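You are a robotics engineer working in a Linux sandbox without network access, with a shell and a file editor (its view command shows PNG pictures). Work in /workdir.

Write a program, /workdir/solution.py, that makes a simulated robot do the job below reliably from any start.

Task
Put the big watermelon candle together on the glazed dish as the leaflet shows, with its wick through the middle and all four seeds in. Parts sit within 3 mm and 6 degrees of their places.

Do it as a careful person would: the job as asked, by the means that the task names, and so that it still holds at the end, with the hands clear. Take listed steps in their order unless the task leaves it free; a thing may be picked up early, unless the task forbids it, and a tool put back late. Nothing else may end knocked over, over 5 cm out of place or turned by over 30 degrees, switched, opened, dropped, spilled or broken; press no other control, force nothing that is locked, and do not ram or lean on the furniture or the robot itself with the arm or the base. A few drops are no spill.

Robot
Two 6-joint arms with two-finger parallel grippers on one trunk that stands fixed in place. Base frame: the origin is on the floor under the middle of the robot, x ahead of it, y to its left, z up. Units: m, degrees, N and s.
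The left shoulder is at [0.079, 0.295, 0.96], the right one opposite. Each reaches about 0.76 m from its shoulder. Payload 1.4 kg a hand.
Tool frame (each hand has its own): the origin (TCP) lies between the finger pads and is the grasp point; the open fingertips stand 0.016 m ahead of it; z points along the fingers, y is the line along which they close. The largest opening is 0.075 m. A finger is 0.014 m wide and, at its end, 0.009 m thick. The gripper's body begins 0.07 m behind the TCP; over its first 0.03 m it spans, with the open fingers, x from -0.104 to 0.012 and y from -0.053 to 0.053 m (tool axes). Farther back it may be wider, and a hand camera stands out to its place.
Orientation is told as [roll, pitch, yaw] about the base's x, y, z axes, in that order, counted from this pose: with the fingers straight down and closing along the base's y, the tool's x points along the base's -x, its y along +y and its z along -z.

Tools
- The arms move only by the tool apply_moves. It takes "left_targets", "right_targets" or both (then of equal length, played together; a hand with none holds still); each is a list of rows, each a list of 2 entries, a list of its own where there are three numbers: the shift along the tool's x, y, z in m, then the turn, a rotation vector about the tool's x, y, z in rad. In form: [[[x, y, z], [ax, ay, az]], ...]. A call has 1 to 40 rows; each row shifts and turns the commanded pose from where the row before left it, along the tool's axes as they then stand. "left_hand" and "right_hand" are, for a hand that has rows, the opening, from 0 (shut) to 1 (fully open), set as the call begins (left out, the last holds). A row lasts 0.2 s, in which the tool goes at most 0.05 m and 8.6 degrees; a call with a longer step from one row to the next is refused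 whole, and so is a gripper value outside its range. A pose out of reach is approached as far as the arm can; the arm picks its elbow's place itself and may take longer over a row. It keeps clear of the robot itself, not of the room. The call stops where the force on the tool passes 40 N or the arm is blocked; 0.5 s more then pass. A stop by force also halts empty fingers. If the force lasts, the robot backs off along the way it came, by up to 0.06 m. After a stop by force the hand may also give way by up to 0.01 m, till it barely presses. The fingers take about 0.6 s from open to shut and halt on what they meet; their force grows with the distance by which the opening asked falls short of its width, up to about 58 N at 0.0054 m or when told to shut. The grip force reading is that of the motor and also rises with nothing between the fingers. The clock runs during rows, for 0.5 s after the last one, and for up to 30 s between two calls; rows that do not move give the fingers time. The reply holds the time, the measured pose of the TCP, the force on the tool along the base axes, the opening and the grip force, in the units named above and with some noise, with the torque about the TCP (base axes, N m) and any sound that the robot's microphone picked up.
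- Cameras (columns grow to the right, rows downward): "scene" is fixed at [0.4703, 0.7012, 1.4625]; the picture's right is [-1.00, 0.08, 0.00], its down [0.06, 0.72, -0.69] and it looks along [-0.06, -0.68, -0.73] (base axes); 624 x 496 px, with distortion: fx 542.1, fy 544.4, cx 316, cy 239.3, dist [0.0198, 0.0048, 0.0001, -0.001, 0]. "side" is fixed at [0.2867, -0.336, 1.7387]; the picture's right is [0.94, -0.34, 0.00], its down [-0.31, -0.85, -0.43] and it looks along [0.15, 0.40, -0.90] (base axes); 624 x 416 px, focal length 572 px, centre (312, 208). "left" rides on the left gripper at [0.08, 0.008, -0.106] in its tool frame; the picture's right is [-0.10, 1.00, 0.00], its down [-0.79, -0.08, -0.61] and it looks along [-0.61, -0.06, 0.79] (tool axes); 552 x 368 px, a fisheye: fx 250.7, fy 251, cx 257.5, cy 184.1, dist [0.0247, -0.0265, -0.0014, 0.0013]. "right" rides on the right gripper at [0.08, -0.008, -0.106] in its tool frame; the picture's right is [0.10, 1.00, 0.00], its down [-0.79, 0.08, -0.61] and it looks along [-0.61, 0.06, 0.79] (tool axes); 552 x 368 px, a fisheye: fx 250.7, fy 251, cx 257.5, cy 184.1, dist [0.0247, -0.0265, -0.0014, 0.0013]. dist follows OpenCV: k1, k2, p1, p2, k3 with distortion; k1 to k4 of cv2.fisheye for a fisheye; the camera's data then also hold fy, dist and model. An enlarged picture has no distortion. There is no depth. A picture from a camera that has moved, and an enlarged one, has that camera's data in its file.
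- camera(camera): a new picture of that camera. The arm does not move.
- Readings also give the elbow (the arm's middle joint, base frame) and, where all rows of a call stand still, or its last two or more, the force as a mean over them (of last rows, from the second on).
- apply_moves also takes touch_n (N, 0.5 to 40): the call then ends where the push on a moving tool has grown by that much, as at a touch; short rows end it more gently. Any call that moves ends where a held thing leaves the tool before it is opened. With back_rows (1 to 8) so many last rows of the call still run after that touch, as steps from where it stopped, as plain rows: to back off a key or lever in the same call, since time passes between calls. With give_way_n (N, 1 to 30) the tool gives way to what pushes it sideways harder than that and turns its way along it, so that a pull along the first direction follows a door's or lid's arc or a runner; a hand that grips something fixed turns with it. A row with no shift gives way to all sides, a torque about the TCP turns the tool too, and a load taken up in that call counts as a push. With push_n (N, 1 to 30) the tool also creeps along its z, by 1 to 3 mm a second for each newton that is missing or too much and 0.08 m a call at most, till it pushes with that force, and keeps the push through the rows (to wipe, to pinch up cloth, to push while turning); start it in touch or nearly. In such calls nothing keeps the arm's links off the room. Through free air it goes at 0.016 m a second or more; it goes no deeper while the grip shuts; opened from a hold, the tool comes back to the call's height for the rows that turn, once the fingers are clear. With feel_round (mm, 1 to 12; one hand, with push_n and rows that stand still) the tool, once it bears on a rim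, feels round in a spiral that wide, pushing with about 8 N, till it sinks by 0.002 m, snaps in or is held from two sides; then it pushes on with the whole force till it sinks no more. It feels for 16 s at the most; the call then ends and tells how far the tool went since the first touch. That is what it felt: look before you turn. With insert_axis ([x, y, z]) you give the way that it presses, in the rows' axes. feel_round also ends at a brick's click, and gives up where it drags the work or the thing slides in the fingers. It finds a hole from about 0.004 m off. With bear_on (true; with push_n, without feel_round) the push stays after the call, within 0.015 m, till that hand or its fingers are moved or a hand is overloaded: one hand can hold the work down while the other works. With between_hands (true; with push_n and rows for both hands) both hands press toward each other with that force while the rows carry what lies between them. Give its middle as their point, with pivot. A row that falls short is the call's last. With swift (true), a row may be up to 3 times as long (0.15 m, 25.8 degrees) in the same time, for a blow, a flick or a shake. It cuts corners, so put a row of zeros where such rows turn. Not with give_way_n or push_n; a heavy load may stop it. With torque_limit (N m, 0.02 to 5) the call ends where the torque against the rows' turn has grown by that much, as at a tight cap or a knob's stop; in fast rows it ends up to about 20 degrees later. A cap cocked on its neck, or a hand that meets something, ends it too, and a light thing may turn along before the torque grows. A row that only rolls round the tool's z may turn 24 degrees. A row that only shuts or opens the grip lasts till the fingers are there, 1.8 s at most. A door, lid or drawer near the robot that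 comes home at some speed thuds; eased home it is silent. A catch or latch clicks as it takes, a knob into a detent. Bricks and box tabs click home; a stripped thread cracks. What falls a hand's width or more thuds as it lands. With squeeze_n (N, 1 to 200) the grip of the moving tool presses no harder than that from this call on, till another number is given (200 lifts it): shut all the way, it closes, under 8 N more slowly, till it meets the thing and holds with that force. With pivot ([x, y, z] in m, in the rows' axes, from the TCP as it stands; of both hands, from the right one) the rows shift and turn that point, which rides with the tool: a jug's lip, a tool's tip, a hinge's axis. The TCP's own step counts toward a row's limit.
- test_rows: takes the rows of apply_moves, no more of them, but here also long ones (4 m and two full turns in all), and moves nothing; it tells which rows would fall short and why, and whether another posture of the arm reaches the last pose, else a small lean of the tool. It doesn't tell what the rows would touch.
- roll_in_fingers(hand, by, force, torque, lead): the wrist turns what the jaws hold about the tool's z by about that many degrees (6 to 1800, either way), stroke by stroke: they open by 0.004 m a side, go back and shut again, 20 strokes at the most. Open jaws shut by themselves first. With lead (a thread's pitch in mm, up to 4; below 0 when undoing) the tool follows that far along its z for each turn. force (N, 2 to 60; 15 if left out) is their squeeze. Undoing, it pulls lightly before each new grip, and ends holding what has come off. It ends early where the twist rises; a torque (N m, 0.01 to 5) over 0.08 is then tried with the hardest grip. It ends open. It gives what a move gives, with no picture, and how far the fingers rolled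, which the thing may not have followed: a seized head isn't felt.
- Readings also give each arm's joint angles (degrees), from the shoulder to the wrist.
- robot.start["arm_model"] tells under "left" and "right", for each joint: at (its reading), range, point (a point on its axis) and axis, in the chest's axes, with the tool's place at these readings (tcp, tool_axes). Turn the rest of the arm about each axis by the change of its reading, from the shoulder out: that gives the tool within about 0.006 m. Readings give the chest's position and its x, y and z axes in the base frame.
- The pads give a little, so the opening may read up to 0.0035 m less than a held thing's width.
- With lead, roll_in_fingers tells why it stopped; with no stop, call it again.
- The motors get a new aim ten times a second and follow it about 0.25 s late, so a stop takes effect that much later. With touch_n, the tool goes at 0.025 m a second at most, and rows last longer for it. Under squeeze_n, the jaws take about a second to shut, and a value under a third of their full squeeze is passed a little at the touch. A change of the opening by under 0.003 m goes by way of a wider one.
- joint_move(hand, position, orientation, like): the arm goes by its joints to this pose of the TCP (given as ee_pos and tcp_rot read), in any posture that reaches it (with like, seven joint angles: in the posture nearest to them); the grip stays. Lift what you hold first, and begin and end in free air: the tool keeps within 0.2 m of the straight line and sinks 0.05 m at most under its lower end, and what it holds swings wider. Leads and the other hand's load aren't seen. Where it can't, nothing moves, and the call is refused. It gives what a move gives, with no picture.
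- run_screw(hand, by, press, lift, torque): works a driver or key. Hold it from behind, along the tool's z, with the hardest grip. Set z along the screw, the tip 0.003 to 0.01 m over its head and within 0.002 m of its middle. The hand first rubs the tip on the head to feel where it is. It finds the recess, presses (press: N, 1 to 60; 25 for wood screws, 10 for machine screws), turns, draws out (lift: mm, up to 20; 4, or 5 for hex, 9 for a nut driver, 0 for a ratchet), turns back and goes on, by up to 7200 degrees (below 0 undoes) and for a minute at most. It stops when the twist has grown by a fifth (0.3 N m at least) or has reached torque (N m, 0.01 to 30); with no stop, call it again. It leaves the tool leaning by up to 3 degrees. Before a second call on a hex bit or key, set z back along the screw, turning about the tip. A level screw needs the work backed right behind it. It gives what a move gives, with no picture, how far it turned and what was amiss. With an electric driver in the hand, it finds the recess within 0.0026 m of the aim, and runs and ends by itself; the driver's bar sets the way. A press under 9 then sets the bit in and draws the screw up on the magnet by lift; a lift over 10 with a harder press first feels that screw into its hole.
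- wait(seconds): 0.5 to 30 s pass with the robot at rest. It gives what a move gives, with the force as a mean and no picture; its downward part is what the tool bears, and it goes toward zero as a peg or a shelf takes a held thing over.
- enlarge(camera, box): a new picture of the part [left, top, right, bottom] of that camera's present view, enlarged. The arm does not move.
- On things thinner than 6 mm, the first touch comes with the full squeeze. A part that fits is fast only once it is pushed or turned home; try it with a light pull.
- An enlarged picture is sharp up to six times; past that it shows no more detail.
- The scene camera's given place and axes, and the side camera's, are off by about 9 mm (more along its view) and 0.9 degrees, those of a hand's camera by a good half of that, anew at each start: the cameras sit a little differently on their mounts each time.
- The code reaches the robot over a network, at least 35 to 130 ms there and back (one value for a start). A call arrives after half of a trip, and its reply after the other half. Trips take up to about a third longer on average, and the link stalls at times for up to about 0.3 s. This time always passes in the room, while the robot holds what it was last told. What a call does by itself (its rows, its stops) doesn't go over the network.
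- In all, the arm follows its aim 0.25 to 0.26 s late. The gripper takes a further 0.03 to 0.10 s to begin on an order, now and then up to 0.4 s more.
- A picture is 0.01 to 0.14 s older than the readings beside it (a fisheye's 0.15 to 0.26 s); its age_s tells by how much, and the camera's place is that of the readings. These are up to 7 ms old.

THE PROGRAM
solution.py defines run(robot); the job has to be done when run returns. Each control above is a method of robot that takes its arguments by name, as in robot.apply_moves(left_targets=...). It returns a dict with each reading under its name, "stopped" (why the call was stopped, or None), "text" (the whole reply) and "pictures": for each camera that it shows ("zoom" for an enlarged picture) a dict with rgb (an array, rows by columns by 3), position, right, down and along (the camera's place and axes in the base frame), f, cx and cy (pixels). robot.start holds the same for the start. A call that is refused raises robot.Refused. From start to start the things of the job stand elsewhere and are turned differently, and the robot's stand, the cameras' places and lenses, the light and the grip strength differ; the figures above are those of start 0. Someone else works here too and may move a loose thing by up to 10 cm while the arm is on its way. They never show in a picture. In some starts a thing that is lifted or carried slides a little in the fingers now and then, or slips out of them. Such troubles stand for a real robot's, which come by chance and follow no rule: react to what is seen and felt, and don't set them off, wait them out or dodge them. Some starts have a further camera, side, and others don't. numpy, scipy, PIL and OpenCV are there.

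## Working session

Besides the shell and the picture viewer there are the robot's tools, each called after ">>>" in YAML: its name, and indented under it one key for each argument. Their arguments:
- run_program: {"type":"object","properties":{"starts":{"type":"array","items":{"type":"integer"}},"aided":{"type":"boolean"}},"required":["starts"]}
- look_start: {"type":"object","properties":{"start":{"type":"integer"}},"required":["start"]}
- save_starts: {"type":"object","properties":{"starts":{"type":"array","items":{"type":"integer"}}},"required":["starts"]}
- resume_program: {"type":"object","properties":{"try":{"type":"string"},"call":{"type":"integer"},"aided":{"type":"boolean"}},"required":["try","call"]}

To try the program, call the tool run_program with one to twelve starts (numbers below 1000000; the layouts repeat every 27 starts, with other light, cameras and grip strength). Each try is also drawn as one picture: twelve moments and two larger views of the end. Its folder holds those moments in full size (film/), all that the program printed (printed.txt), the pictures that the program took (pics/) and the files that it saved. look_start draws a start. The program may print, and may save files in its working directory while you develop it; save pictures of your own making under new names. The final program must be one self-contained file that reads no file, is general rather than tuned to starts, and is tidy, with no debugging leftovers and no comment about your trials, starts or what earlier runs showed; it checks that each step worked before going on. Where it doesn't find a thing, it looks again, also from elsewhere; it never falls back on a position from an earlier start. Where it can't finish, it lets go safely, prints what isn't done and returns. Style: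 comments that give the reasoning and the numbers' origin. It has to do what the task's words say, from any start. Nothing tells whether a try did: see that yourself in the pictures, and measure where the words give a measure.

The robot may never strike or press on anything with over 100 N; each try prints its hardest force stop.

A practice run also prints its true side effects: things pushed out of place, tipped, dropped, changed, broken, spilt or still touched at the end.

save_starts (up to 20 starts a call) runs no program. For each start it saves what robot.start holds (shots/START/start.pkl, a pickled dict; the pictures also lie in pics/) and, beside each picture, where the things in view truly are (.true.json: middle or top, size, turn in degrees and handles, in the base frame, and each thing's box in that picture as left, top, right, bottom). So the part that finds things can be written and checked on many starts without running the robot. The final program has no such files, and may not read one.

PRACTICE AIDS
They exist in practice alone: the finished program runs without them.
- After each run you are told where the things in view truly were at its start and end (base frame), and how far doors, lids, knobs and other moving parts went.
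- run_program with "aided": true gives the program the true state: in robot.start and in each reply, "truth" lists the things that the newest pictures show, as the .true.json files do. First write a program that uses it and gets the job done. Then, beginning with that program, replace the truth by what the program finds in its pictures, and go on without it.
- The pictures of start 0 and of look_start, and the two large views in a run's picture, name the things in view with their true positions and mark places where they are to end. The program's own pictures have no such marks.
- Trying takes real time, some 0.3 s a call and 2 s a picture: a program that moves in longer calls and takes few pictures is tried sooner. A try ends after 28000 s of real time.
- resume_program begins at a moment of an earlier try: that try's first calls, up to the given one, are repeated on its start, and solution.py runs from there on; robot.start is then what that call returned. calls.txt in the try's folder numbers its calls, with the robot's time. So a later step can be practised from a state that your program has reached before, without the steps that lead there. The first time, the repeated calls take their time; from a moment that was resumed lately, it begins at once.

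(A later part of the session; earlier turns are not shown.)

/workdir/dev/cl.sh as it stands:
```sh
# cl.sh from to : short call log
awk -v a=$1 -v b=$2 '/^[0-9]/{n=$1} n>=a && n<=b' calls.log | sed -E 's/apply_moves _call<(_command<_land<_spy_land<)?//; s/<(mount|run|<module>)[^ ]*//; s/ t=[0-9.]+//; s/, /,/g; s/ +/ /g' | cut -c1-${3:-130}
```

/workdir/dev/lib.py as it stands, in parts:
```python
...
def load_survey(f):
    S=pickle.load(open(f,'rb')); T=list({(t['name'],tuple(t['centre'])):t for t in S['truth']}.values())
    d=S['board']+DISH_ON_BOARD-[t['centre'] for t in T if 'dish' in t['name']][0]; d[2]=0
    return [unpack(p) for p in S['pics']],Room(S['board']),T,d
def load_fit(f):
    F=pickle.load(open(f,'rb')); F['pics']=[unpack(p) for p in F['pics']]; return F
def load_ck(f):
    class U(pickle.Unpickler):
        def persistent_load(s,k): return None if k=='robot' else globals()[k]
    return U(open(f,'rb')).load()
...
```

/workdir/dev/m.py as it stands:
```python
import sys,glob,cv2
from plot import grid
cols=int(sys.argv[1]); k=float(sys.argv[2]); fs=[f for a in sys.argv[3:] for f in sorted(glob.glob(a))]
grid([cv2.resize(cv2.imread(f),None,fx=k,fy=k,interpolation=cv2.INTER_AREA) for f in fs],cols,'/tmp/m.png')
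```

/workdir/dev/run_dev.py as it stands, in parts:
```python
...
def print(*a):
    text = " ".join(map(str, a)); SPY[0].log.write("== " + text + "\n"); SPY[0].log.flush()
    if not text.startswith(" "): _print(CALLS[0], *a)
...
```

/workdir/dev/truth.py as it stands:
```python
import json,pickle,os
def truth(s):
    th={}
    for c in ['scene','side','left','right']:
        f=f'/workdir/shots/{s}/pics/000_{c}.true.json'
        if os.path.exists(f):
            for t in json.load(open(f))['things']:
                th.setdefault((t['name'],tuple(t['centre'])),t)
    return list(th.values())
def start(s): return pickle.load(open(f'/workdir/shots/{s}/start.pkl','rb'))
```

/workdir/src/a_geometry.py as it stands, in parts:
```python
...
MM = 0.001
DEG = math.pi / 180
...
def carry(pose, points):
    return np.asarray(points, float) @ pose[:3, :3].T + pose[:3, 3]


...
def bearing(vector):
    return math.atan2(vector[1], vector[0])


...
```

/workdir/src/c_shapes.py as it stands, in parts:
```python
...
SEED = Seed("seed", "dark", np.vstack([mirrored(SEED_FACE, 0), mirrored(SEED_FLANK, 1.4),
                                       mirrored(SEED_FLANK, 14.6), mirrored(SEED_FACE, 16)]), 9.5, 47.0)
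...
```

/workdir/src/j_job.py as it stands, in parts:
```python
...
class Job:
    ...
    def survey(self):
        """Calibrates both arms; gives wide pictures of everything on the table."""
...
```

>>> run_program:
  starts: [26,22]
  aided: true

```text
start 26: the program ran to its end; ended at 951 s after 381 calls; force stops 0; side effects: none; picture: runs/025_start26/film.png
truly, at the start (base frame, m): wax rind shell middle [0.483, 0.289, 0.761], turned -74.0 degrees; wax pith shell middle [0.373, 0.406, 0.763], turned -163.0 degrees; short wick middle [0.612, 0.096, 0.773], turned 124.0 degrees; wax melon heart middle [0.581, -0.069, 0.766], turned -114.0 degrees; wax seed middle [0.644, 0.09, 0.738], turned 86.0 degrees; wax seed middle [0.459, 0.007, 0.747], turned 94.0 degrees; wax seed middle [0.479, -0.126, 0.747], turned -84.0 degrees; wax seed middle [0.521, -0.196, 0.747], turned 102.0 degrees; glazed candle dish middle [0.435, 0.13, 0.749], turned -90.0 degrees; melon board middle [0.485, 0.13, 0.737], turned -90.0 degrees
truly, at the end (base frame, m): wax rind shell middle [0.436, 0.13, 0.771], turned -73.0 degrees; wax pith shell middle [0.435, 0.131, 0.78], turned -162.0 degrees; short wick middle [0.435, 0.131, 0.796], turned 133.0 degrees; wax melon heart middle [0.435, 0.131, 0.789], turned -83.0 degrees; wax seed middle [0.45, 0.119, 0.817], turned -38.0 degrees; wax seed middle [0.421, 0.142, 0.817], turned 143.0 degrees; wax seed middle [0.424, 0.117, 0.817], turned -127.0 degrees; wax seed middle [0.446, 0.145, 0.817], turned 51.0 degrees; glazed candle dish middle [0.435, 0.13, 0.749], turned -90.0 degrees; melon board middle [0.485, 0.13, 0.737], turned -90.0 degrees
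308 the fingers shut to 0.1 mm on the seed
380 left: []
381 TRUE rind 1.0 z0 t0 | pith 1.0 z0 t0 | wick 1.0 z0 t0 | heart 1.0 z0 t0 | seed 0.6 z0 t0 y0 | seed 0.8 z0 t0 y1 | seed 1.5 z0 t0 y1 | seed 0.6 z0 t0 y-1

start 22: the program ran to its end; ended at 1113 s after 367 calls; force stops 0; side effects: none; picture: runs/025_start22/film.png
truly, at the start (base frame, m): wax rind shell middle [0.577, 0.239, 0.761], turned 126.0 degrees; wax pith shell middle [0.39, 0.292, 0.763], turned 95.0 degrees; short wick middle [0.67, 0.081, 0.773], turned -11.0 degrees; wax melon heart middle [0.519, -0.397, 0.757], turned -137.0 degrees; wax seed middle [0.704, 0.147, 0.733], turned 91.0 degrees; wax seed middle [0.395, -0.088, 0.747], turned 117.0 degrees; wax seed middle [0.417, -0.148, 0.747], turned 145.0 degrees; wax seed middle [0.599, -0.282, 0.747], turned 71.0 degrees; glazed candle dish middle [0.485, 0.03, 0.749], turned -90.0 degrees; melon board middle [0.535, 0.03, 0.737], turned -90.0 degrees
truly, at the end (base frame, m): wax rind shell middle [0.485, 0.03, 0.771], turned 15.0 degrees; wax pith shell middle [0.486, 0.031, 0.78], turned 64.0 degrees; short wick middle [0.486, 0.031, 0.796], turned -88.0 degrees; wax melon heart middle [0.486, 0.032, 0.789], turned -2.0 degrees; wax seed middle [0.704, 0.147, 0.733], turned 91.0 degrees; wax seed middle [0.473, 0.046, 0.817], turned 133.0 degrees; wax seed middle [0.473, 0.019, 0.817], turned -136.0 degrees; wax seed middle [0.5, 0.044, 0.817], turned 43.0 degrees
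57 the rind is no longer where it was
311 the left arm does not come to its aim
330 the left arm does not come to its aim
334 there is no way to take the seed
337 there is no way to take the seed
340 there is no way to take the seed
343 there is no way to take the seed
346 there is no way to take the seed
349 there is no way to take the seed
352 there is no way to take the seed
355 there is no way to take the seed
358 there is no way to take the seed
361 there is no way to take the seed
361 GIVE UP the steps keep failing
366 left: ['seed']
```

```bash
cd /workdir/runs/025_start22; sh ../../dev/cl.sh 292 334 170; cd ../../dev; python3 m.py 4 0.8 '../runs/025_start22/fit_0[23]*seed_recog*.jpg' '../runs/025_start22/fit_03*seed__refit*.jpg' '../runs/025_start26/fit_0[3][01]*seed*.jpg'
```

```text
292 sink<_swing_in right n=8 p=[0.4976,0.0434,0.8338] F=[1.3,1.4,0.5] w=0.0071 g=33.9 
 turn 0.0 0.7 0.0 0.0 0.0 0.0 miss -0.01 -0.12 0.04 -0.04 0.07 -0.03 mm [0.1 0.2 0.9]
== short -1.7 [-1.4 -1. -1.7 -0.8 0.8 0.7]
293 open_to<withdraw<let_go<put<move_one right n=3 p=[0.4978,0.0436,0.834] F=[2.2,2.2,0.7] w=0.016 g=0.1 
294 step<rise right n=13 p=[0.4978,0.0427,0.8566] F=[-3.6,-3.2,-0.7] w=0.016 g=0.1 
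 turn 0.0 -2.3 0.0 1.4 0.0 0.2 miss -0.07 -0.35 0.01 0.06 0.09 0.11 mm [ 0.6 -0.2 3.1]
295 enlarge zoom<check_seats<move_one<_spy_move<advance<_spy_advance 
== seed ('0.98',array([ 0.4, 0.7, 0. , 0. ,-0. ,-2.9]))
== move seed
296 joint_move take_aim<take<move_one<_spy_move<advance<_spy_advance 
297 open_to<take<move_one<_spy_move<advance left n=3 p=[0.2802,0.3897,1.0026] F=[-0.4,0.1,-0.5] w=0.0341 g=0.1 
298 glide<_travel right n=7 p=[0.499,0.0447,0.8729] F=[1.8,1.1,0.1] w=0.016 g=0.0 
 turn 0.0 -0.5 -2.5 3.0 -0.0 -0.0 miss 0.07 0.34 -0.82 0.31 -0.03 -0.25 mm [1. 1.8 1.2]
299 glide<_travel right n=25 p=[0.2802,-0.373,1.0014] F=[-0.4,0.5,0.0] w=0.016 g=0.0 
 turn -54.2 -57.1 47.7 32.5 -0.7 11.8 miss -0.10 -0.11 -0.21 -0.19 -0.07 0.28 mm [ 1.3 -1.2 1.2]
300 glide<_travel left n=27 p=[0.6954,0.1507,0.7812] F=[0.4,0.3,0.1] w=0.0341 g=0.1 
 turn -34.4 78.9 -62.2 -53.1 13.0 30.0 miss -0.01 0.13 -0.38 0.45 0.14 -0.16 mm [-0.3 0.5 0.1]
301 glide<_travel left n=7 p=[0.6997,0.1501,0.7657] F=[6.2,-1.2,0.0] w=0.0341 g=0.0 
 turn 0.0 3.7 -4.0 0.1 -0.1 0.2 miss 0.06 -0.10 0.21 0.14 0.11 0.11 mm [-0.8 1.2 -0.5]
302 camera look<look<take<move_one<_spy_move<advance 
303 enlarge zoom<take<move_one<_spy_move<advance<_spy_advance 
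304 step<settle left n=18 p=[0.6984,0.1472,0.767] F=[-2.3,0.7,-0.6] w=0.0341 g=0.1 
 turn 0.8 -2.6 5.4 -3.8 -6.7 -8.8 miss 0.07 -0.08 0.03 -0.25 -0.11 -0.23 mm [1.2 0.4 1.3]
305 step<settle left n=20 p=[0.6978,0.1474,0.7504] F=[3.2,-1.5,0.0] w=0.0341 g=0.0 
 turn 0.0 0.0 5.8 -7.2 -0.7 0.7 miss 0.08 -0.36 -0.10 -0.00 -0.04 -0.02 mm [1.9 0.3 4.6]
306 step<settle left n=13 p=[0.6979,0.1471,0.7488] F=[3.5,-1.3,0.8] w=0.0341 g=0.1 
 turn 0.0 0.0 1.0 -0.8 -0.7 0.0 miss -0.04 -0.05 -0.24 -0.29 0.30 0.02 mm [ 2.4 -0.2 3. ]
307 step<settle left n=13 p=[0.6976,0.1458,0.7489] F=[-1.0,0.6,-0.6] w=0.0341 g=0.1 
 turn 0.0 0.0 0.0 1.0 -0.7 0.0 miss -0.08 0.02 -0.13 -0.87 0.16 -0.01 mm [ 3.3 -1.3 2.8]
308 step<settle left n=12 p=[0.6979,0.1464,0.7489] F=[3.0,-1.0,1.1] w=0.0338 g=0.0 
 turn 0.0 0.0 0.7 0.0 0.0 -0.7 miss 0.07 -0.21 0.08 -0.69 -0.01 0.25 mm [ 2.8 -0.2 3.5]
309 step<settle left n=13 p=[0.6978,0.1465,0.7491] F=[1.6,-0.2,-1.7] w=0.0341 g=0.3 
 turn 0.0 0.0 0.0 1.1 0.0 -0.7 miss -0.01 -0.00 -0.07 -1.01 0.06 0.20 mm [ 3.6 -1. 3. ]
310 step<settle left n=12 p=[0.6979,0.1462,0.7489] F=[-1.6,0.8,1.2] w=0.0341 g=0.1 
 turn 0.0 0.0 0.7 0.0 0.0 -0.7 miss -0.03 -0.03 -0.36 -0.29 -0.02 0.19 mm [ 2.7 -1.2 3.4]
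311 step<settle left n=13 p=[0.6977,0.1457,0.7487] F=[-2.9,1.6,-0.1] w=0.0341 g=0.0 
 turn 0.0 0.0 0.0 1.1 0.0 -0.7 miss -0.04 0.05 -0.12 -0.97 -0.03 0.11 mm [ 3.5 -1.6 2.7]
== the left arm does not come to its aim
312 joint_move take_aim<recover<advance<_spy_advance<build 
313 open_to<withdraw<recover<advance<_spy_advance left n=3 p=[0.6982,0.1469,0.7489] F=[-0.5,0.4,-0.2] w=0.0432 g=0.1 
314 step<rise left n=12 p=[0.6958,0.148,0.7643] F=[3.0,-1.3,-0.7] w=0.0432 g=0.0 
 turn 0.0 -1.9 0.0 2.1 0.0 0.0 miss 0.05 -0.13 0.06 0.63 -0.05 -0.03 mm [-1.9 1. -0.6]
315 joint_move take_aim<recover<advance<_spy_advance<build 
== move seed
316 joint_move take_aim<take<move_one<_spy_move<advance<_spy_advance 
317 open_to<take<move_one<_spy_move<advance left n=3 p=[0.6955,0.1483,0.7639] F=[-1.1,0.0,-0.8] w=0.0352 g=0.1 
318 glide<_travel left n=7 p=[0.6953,0.1471,0.7807] F=[7.0,-2.0,-0.1] w=0.0352 g=0.0 
 turn -0.0 -1.6 -0.3 1.9 -0.0 0.0 miss -0.06 -0.02 -0.49 0.71 -0.05 -0.02 mm [-0.3 -0.8 1.7]
319 glide<_travel left n=8 p=[0.6963,0.1454,0.7798] F=[-3.6,1.8,-0.3] w=0.0352 g=0.1 
 turn -1.3 4.0 -8.9 7.5 7.3 9.0 miss -0.04 -0.28 0.62 -0.66 -0.19 -0.24 mm [ 0.3 -0.9 0.4]
320 glide<_travel left n=7 p=[0.695,0.1471,0.7643] F=[-2.5,0.8,-0.8] w=0.0352 g=0.0 
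 turn 0.0 1.6 -0.2 -1.1 0.2 0.3 miss 0.05 0.07 0.01 0.23 0.01 0.09 mm [-0.9 0.9 -1.4]
321 camera look<look<take<move_one<_spy_move<advance 
322 enlarge zoom<take<move_one<_spy_move<advance<_spy_advance 
323 step<settle left n=18 p=[0.6932,0.1482,0.7649] F=[1.3,0.3,-1.1] w=0.0352 g=0.0 
 turn 1.4 -3.2 7.1 -5.7 -7.9 -9.5 miss 0.02 -0.17 0.28 0.11 -0.17 -0.42 mm [-1.1 0.3 -0.2]
324 step<settle left n=16 p=[0.6962,0.1469,0.751] F=[4.5,-1.7,-0.3] w=0.0352 g=0.0 
 turn 0.0 2.3 0.0 -2.6 0.0 0.7 miss -0.02 -0.44 0.14 -0.37 0.02 0.08 mm [ 2.1 -0.8 4.8]
325 step<settle left n=10 p=[0.6974,0.1461,0.7491] F=[-1.7,-0.1,-0.4] w=0.0352 g=0.0 
 turn 0.0 0.0 1.0 -0.7 0.0 0.0 miss -0.05 -0.00 -0.07 -1.01 0.02 0.00 mm [ 3.6 -1.5 3. ]
326 step<settle left n=11 p=[0.6972,0.1463,0.7493] F=[0.6,0.8,-0.2] w=0.0352 g=0.1 
 turn 0.0 0.0 0.0 1.3 0.0 0.0 miss 0.01 -0.04 0.00 -1.20 -0.00 -0.00 mm [ 4.2 -1. 3.4]
327 step<settle left n=11 p=[0.6971,0.146,0.7493] F=[-0.4,0.7,-0.4] w=0.0352 g=0.0 
 turn 0.0 0.0 0.0 1.3 0.0 0.0 miss -0.03 0.01 -0.04 -1.22 0.00 0.01 mm [ 4.2 -1.4 3.2]
328 step<settle left n=14 p=[0.6969,0.146,0.7494] F=[-1.0,-0.5,-1.0] w=0.0352 g=0.0 
 turn 0.0 0.0 0.0 1.3 0.7 0.0 miss -0.03 -0.02 -0.01 -1.21 -0.09 0.01 mm [ 4. -1.7 3.3]
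329 step<settle left n=14 p=[0.6969,0.1463,0.7496] F=[3.2,-0.7,-0.7] w=0.0352 g=0.1 
 turn 0.0 0.0 0.0 1.3 0.7 0.0 miss 0.02 -0.04 0.03 -1.25 -0.19 -0.02 mm [ 4.2 -1.4 3.3]
330 step<settle left n=14 p=[0.6967,0.1463,0.7496] F=[-1.1,0.4,-0.4] w=0.0352 g=0.0 
 turn 0.0 0.0 0.0 1.3 0.7 0.0 miss -0.00 -0.00 -0.04 -1.19 -0.19 0.00 mm [ 4.1 -1.7 3.2]
== the left arm does not come to its aim
331 joint_move take_aim<recover<advance<_spy_advance<build 
332 open_to<withdraw<recover<advance<_spy_advance left n=3 p=[0.6975,0.1477,0.75] F=[-0.2,-0.5,0.3] w=0.044 g=0.1 
333 step<rise left n=12 p=[0.6956,0.149,0.7653] F=[0.4,-0.8,-0.8] w=0.044 g=0.1 
 turn 0.0 -1.8 0.0 1.9 0.0 0.0 miss 0.06 -0.21 -0.02 0.74 0.02 -0.00 mm [-1.5 1.2 0.6]
334 joint_move take_aim<recover<advance<_spy_advance<build 
== move seed
== there is no way to take the seed
```

View /tmp/m.png

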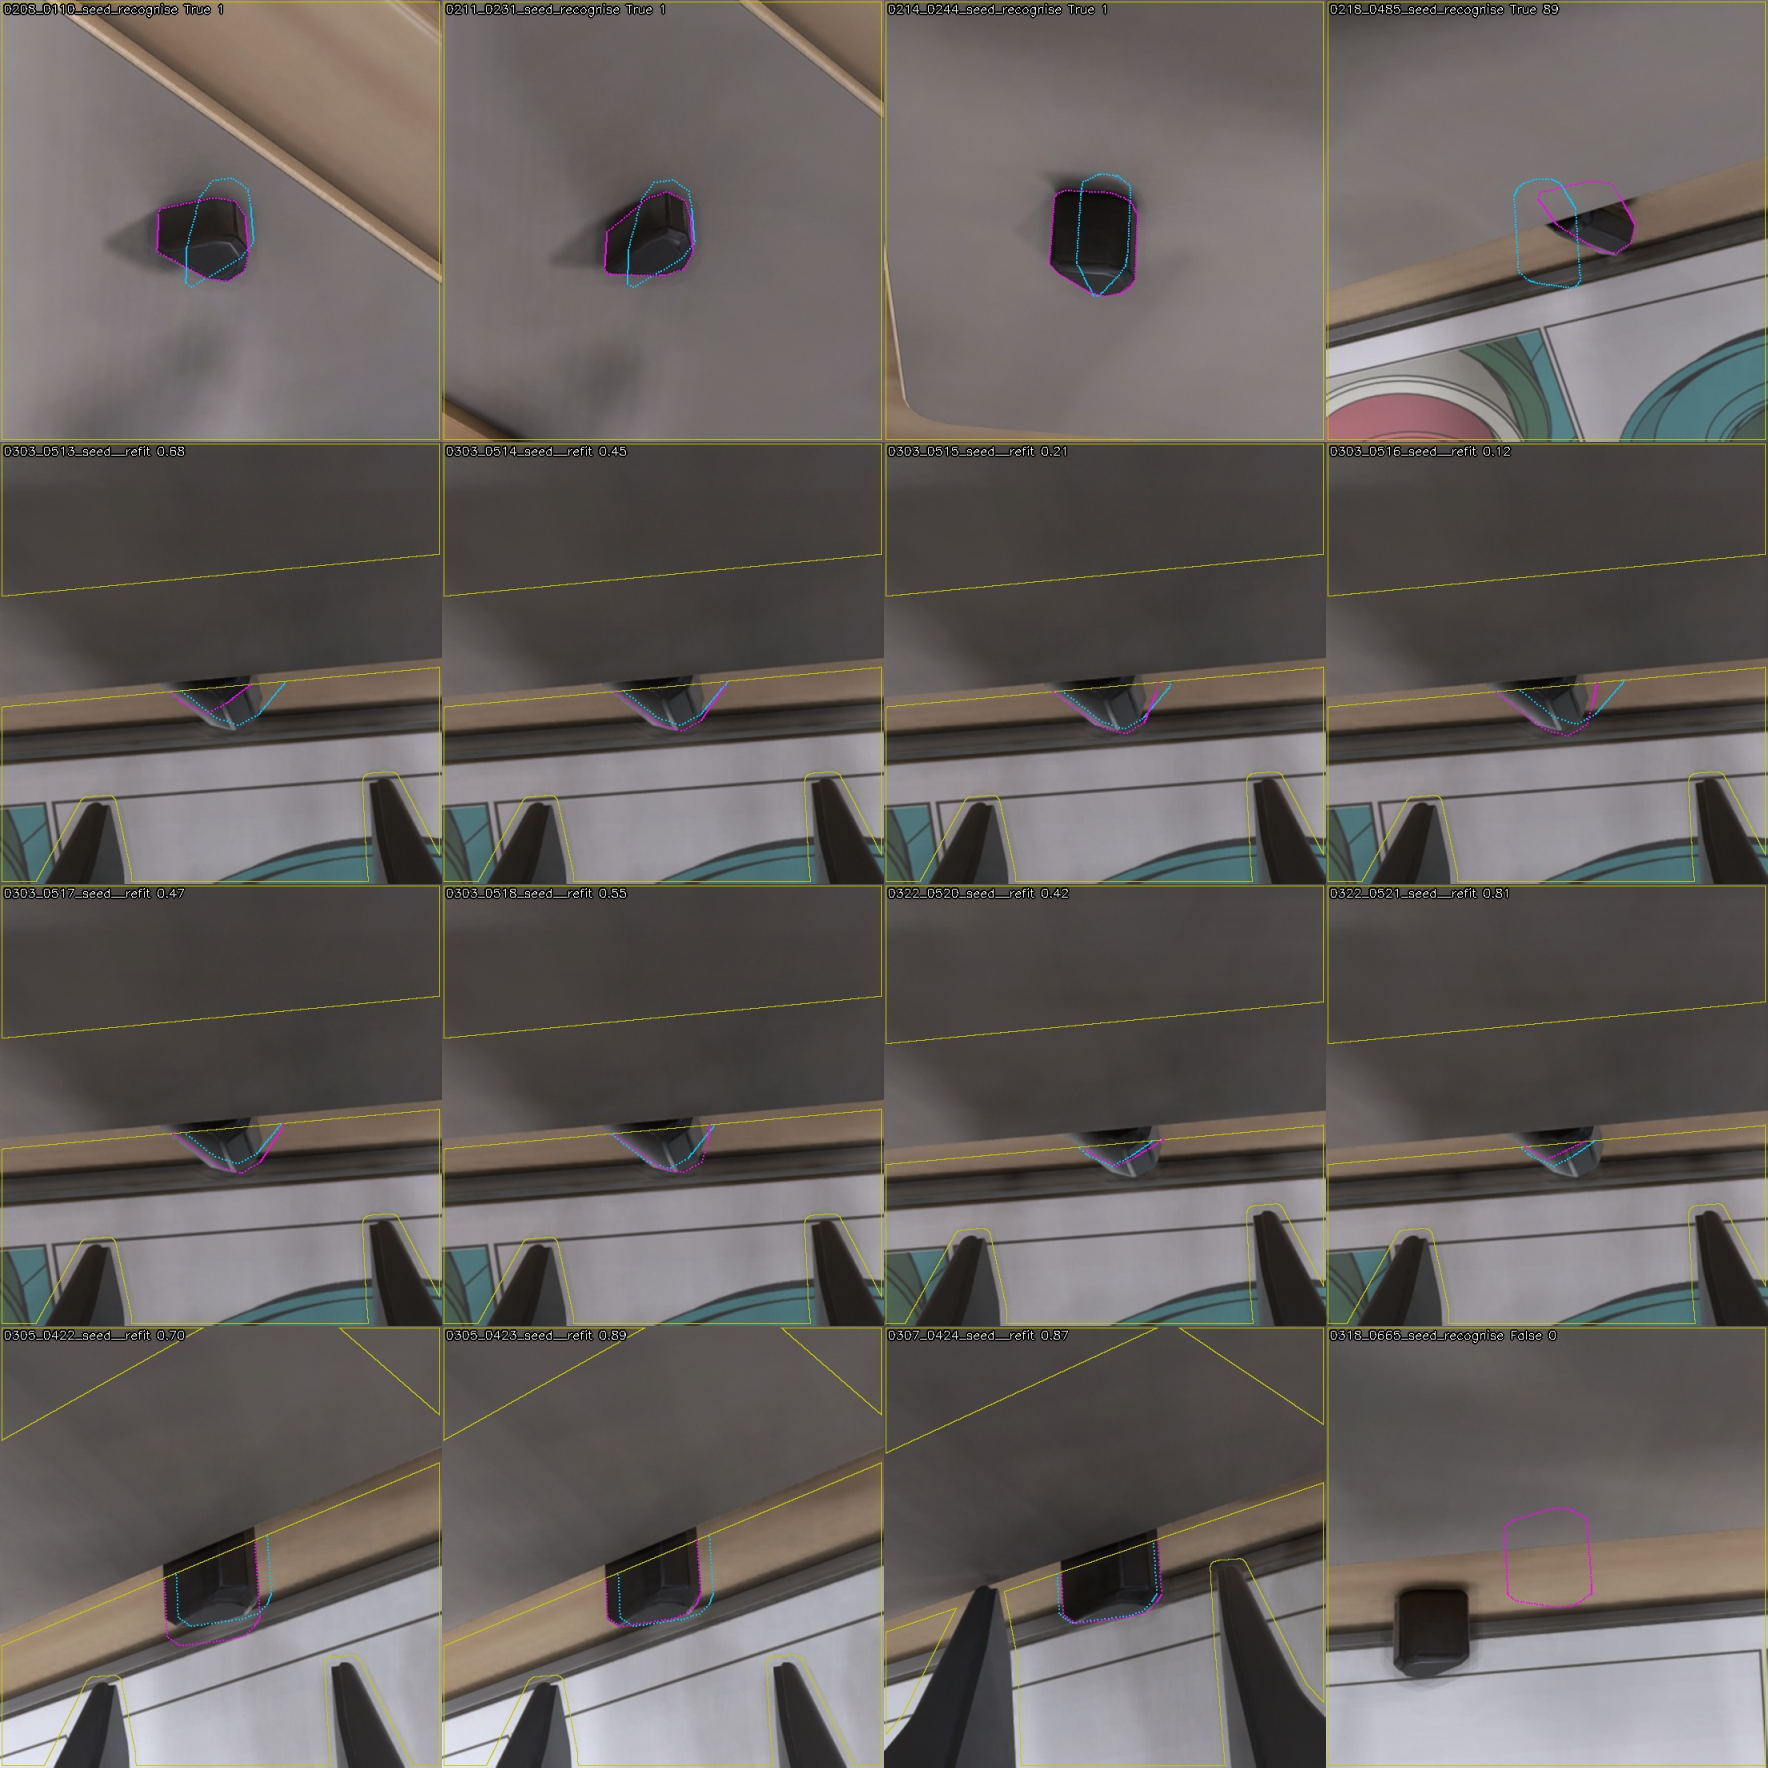

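```bash
cd /workdir/runs/025_start26; sh ../../dev/cl.sh 300 312 170; grep "^030\|^031\|^032\|^033" fits.log | grep -v "_best_guess\|take_bear" | cut -c1-150;  grep "^030\|^031\|^032\|^033" ../025_start22/fits.log | grep -v "_best_guess\|take_bear" | cut -c1-150; cd ../../dev; python3 - <<'E'
from lib import *
for R in ('025_start26','025_start22'):
    d=load_survey(f'../runs/{R}/survey.pkl')[3]; job=load_ck(sorted(glob.glob(f'../runs/{R}/ck_*.pkl'))[3])[0]
    print(R,d/MM,job.room.board/MM,job.room.leaflet[:3,3]/MM,bearing(job.room.leaflet[:,0])/DEG)
    for f in sorted(glob.glob(f'../runs/{R}/fit_*seed_recognise.pkl')):
        F=load_fit(f)
        if F['pose'][0,3]>job.room.board[0]+.15: print(f[-30:],F['ok'],(carry(F['pose'],SEED.middle)-d)/MM,F['pose'][:3,0],F['pose'][:3,2],[ (t['centre'],t['yaw'],t['tilt'],t['size']) for t in F['truth'] if 'seed' in t['name'] and t['centre'][0]>.63])
E
```

```text
300 open_to<take<move_one<_spy_move<advance left n=3 p=[0.4444,0.1483,0.8577] F=[0.6,0.9,-0.4] w=0.0291 g=0.0 
301 glide<_travel left n=9 p=[0.4817,0.1339,0.8578] F=[0.6,-0.1,-0.5] w=0.0291 g=0.1 
 turn 0.2 9.0 -14.9 5.8 -0.0 -0.2 miss 0.11 -0.01 0.04 0.10 -0.05 -0.14 mm [-0.2 0.9 -0.1]
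302 glide<_travel left n=24 p=[0.6419,0.0886,0.7973] F=[-0.5,1.4,0.1] w=0.0291 g=0.1 
 turn 6.4 22.6 -20.3 -40.4 -2.6 92.1 miss -0.02 0.19 -0.35 0.06 -0.11 0.11 mm [ 0.7 -0.8 0.2]
303 glide<_travel left n=7 p=[0.6404,0.0889,0.7794] F=[0.3,0.5,-0.9] w=0.0291 g=0.0 
 turn 0.0 1.2 1.2 -2.3 0.1 -0.1 miss -0.06 0.24 0.07 -0.12 0.03 0.02 mm [-0.8 -0.4 -2.7]
304 camera look<look<take<move_one<_spy_move<advance 
305 enlarge zoom<take<move_one<_spy_move<advance<_spy_advance 
306 step<settle left n=19 p=[0.6398,0.0879,0.7656] F=[3.2,-1.3,-0.6] w=0.0291 g=0.0 
 turn 0.0 0.0 4.2 -5.7 -0.7 0.0 miss 0.03 0.23 -0.67 0.64 0.04 -0.01 mm [0.5 0.3 0.3]
307 enlarge zoom<take<move_one<_spy_move<advance<_spy_advance 
308 open_to<take<move_one<_spy_move<advance left n=3 p=[0.6397,0.0878,0.7656] F=[1.7,-1.4,0.3] w=0.0001 g=44.9 
== the fingers shut to 0.1 mm on the seed
309 joint_move take_aim<recover<advance<_spy_advance<build 
310 open_to<withdraw<recover<advance<_spy_advance left n=3 p=[0.6395,0.0879,0.7652] F=[-0.8,0.0,0.8] w=0.0099 g=0.1 
311 step<rise left n=12 p=[0.639,0.0885,0.7805] F=[2.9,-0.9,-0.3] w=0.0099 g=0.1 
 turn 0.0 -2.0 0.0 1.9 0.0 -0.2 miss 0.02 0.19 -0.05 -0.08 -0.00 -0.04 mm [ 0. 0.3 -1.5]
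312 joint_move take_aim<recover<advance<_spy_advance<build 
0305_0422_seed__refit take sup 0.70 n 79 moved [ 3.7 -5.1  0.5 -0.2  0.1 -4.5] at [641.1  84.1 730.5]
0305_0423_seed__refit take sup 0.89 n 66 moved [-1.3 -1.2  0.  -0.1 -0.1 -0.4] at [636.1  87.9 730.1]
0307_0424_seed__refit take sup 0.87 n 63 moved [ 0.4  0.4  0.1 -0.1 -0.1 -0.4] at [636.6  88.3 730.1]
0330_0692_seed__refit take sup 0.99 n 93 moved [-2.6 -2.4 -0.3  0.2 -0.   2.9] at [653.4  63.5 730.1]
0333_0693_seed__refit take sup 0.89 n 80 moved [-0.3  0.2  0.3 -0.   0.2 -2.3] at [653.   63.7 730.4]
0303_0513_seed__refit take sup 0.68 n 37 moved [-4.  -1.4 -0.6  1.4  0.2 -9.9] at [692.4 143.  732.6]
0303_0514_seed__refit take sup 0.45 n 58 moved [ 2.2 -0.8  0.1 -0.9  0.   2.9] at [698.6 143.6 733.3]
0303_0515_seed__refit take sup 0.21 n 53 moved [ 3.9 -2.4 -0.4 -0.2  0.2  8.7] at [701.9 142.  732.7]
0303_0516_seed__refit take sup 0.12 n 52 moved [ 6.6 -5.  -0.4  2.3  0.4 12.5] at [702.9 141.1 732.8]
0303_0517_seed__refit take sup 0.47 n 58 moved [ 3.3 -0.8  0.3 -0.7 -0.3  3.5] at [698.  143.6 733.4]
0303_0518_seed__refit take sup 0.55 n 58 moved [ 2.8 -1.8 -0.1  1.1 -0.2 13.8] at [699.2 140.9 733.1]
0322_0520_seed__refit take sup 0.42 n 36 moved [ 1.3  1.1 -0.1  0.6  0.3 -1.9] at [693.7 144.2 732.5]
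0322_0521_seed__refit take sup 0.81 n 26 moved [ -2.    2.1  -0.1   0.8  -0.6 -10.6] at [690.3 145.2 732.5]
025_start26 [-8.09 -2.71  0.  ] [476.91 127.29 739.  ] [672.83 127.29 730.  ] -0.12852579268993466
t_0187_0383_seed_recognise.pkl True [645.52  91.82 738.02] [-0.06 -1.    0.  ] [-0.  0.  1.] [([0.644, 0.09, 0.738], 86.0, 0, [0.015, 0.008, 0.016])]
t_0318_0665_seed_recognise.pkl False [644.61  91.01 738.13] [-0.07 -1.    0.  ] [-0.  0.  1.] [([0.665, 0.067, 0.738], -79.0, 0, [0.015, 0.008, 0.016])]
t_0323_0690_seed_recognise.pkl True [664.07  68.62 738.36] [-0.16  0.99 -0.  ] [0. 0. 1.] [([0.665, 0.067, 0.738], -79.0, 0, [0.015, 0.008, 0.016])]
025_start22 [-0.2  -8.34  0.  ] [534.8   21.66 739.  ] [733.43  21.66 730.  ] -1.8064568095515328
t_0218_0485_seed_recognise.pkl True [704.09 149.97 733.26] [-0.33 -0.9  -0.3 ] [ 0.94 -0.35  0.01] [([0.704, 0.147, 0.733], 91.0, 90, [0.015, 0.008, 0.016])]
```

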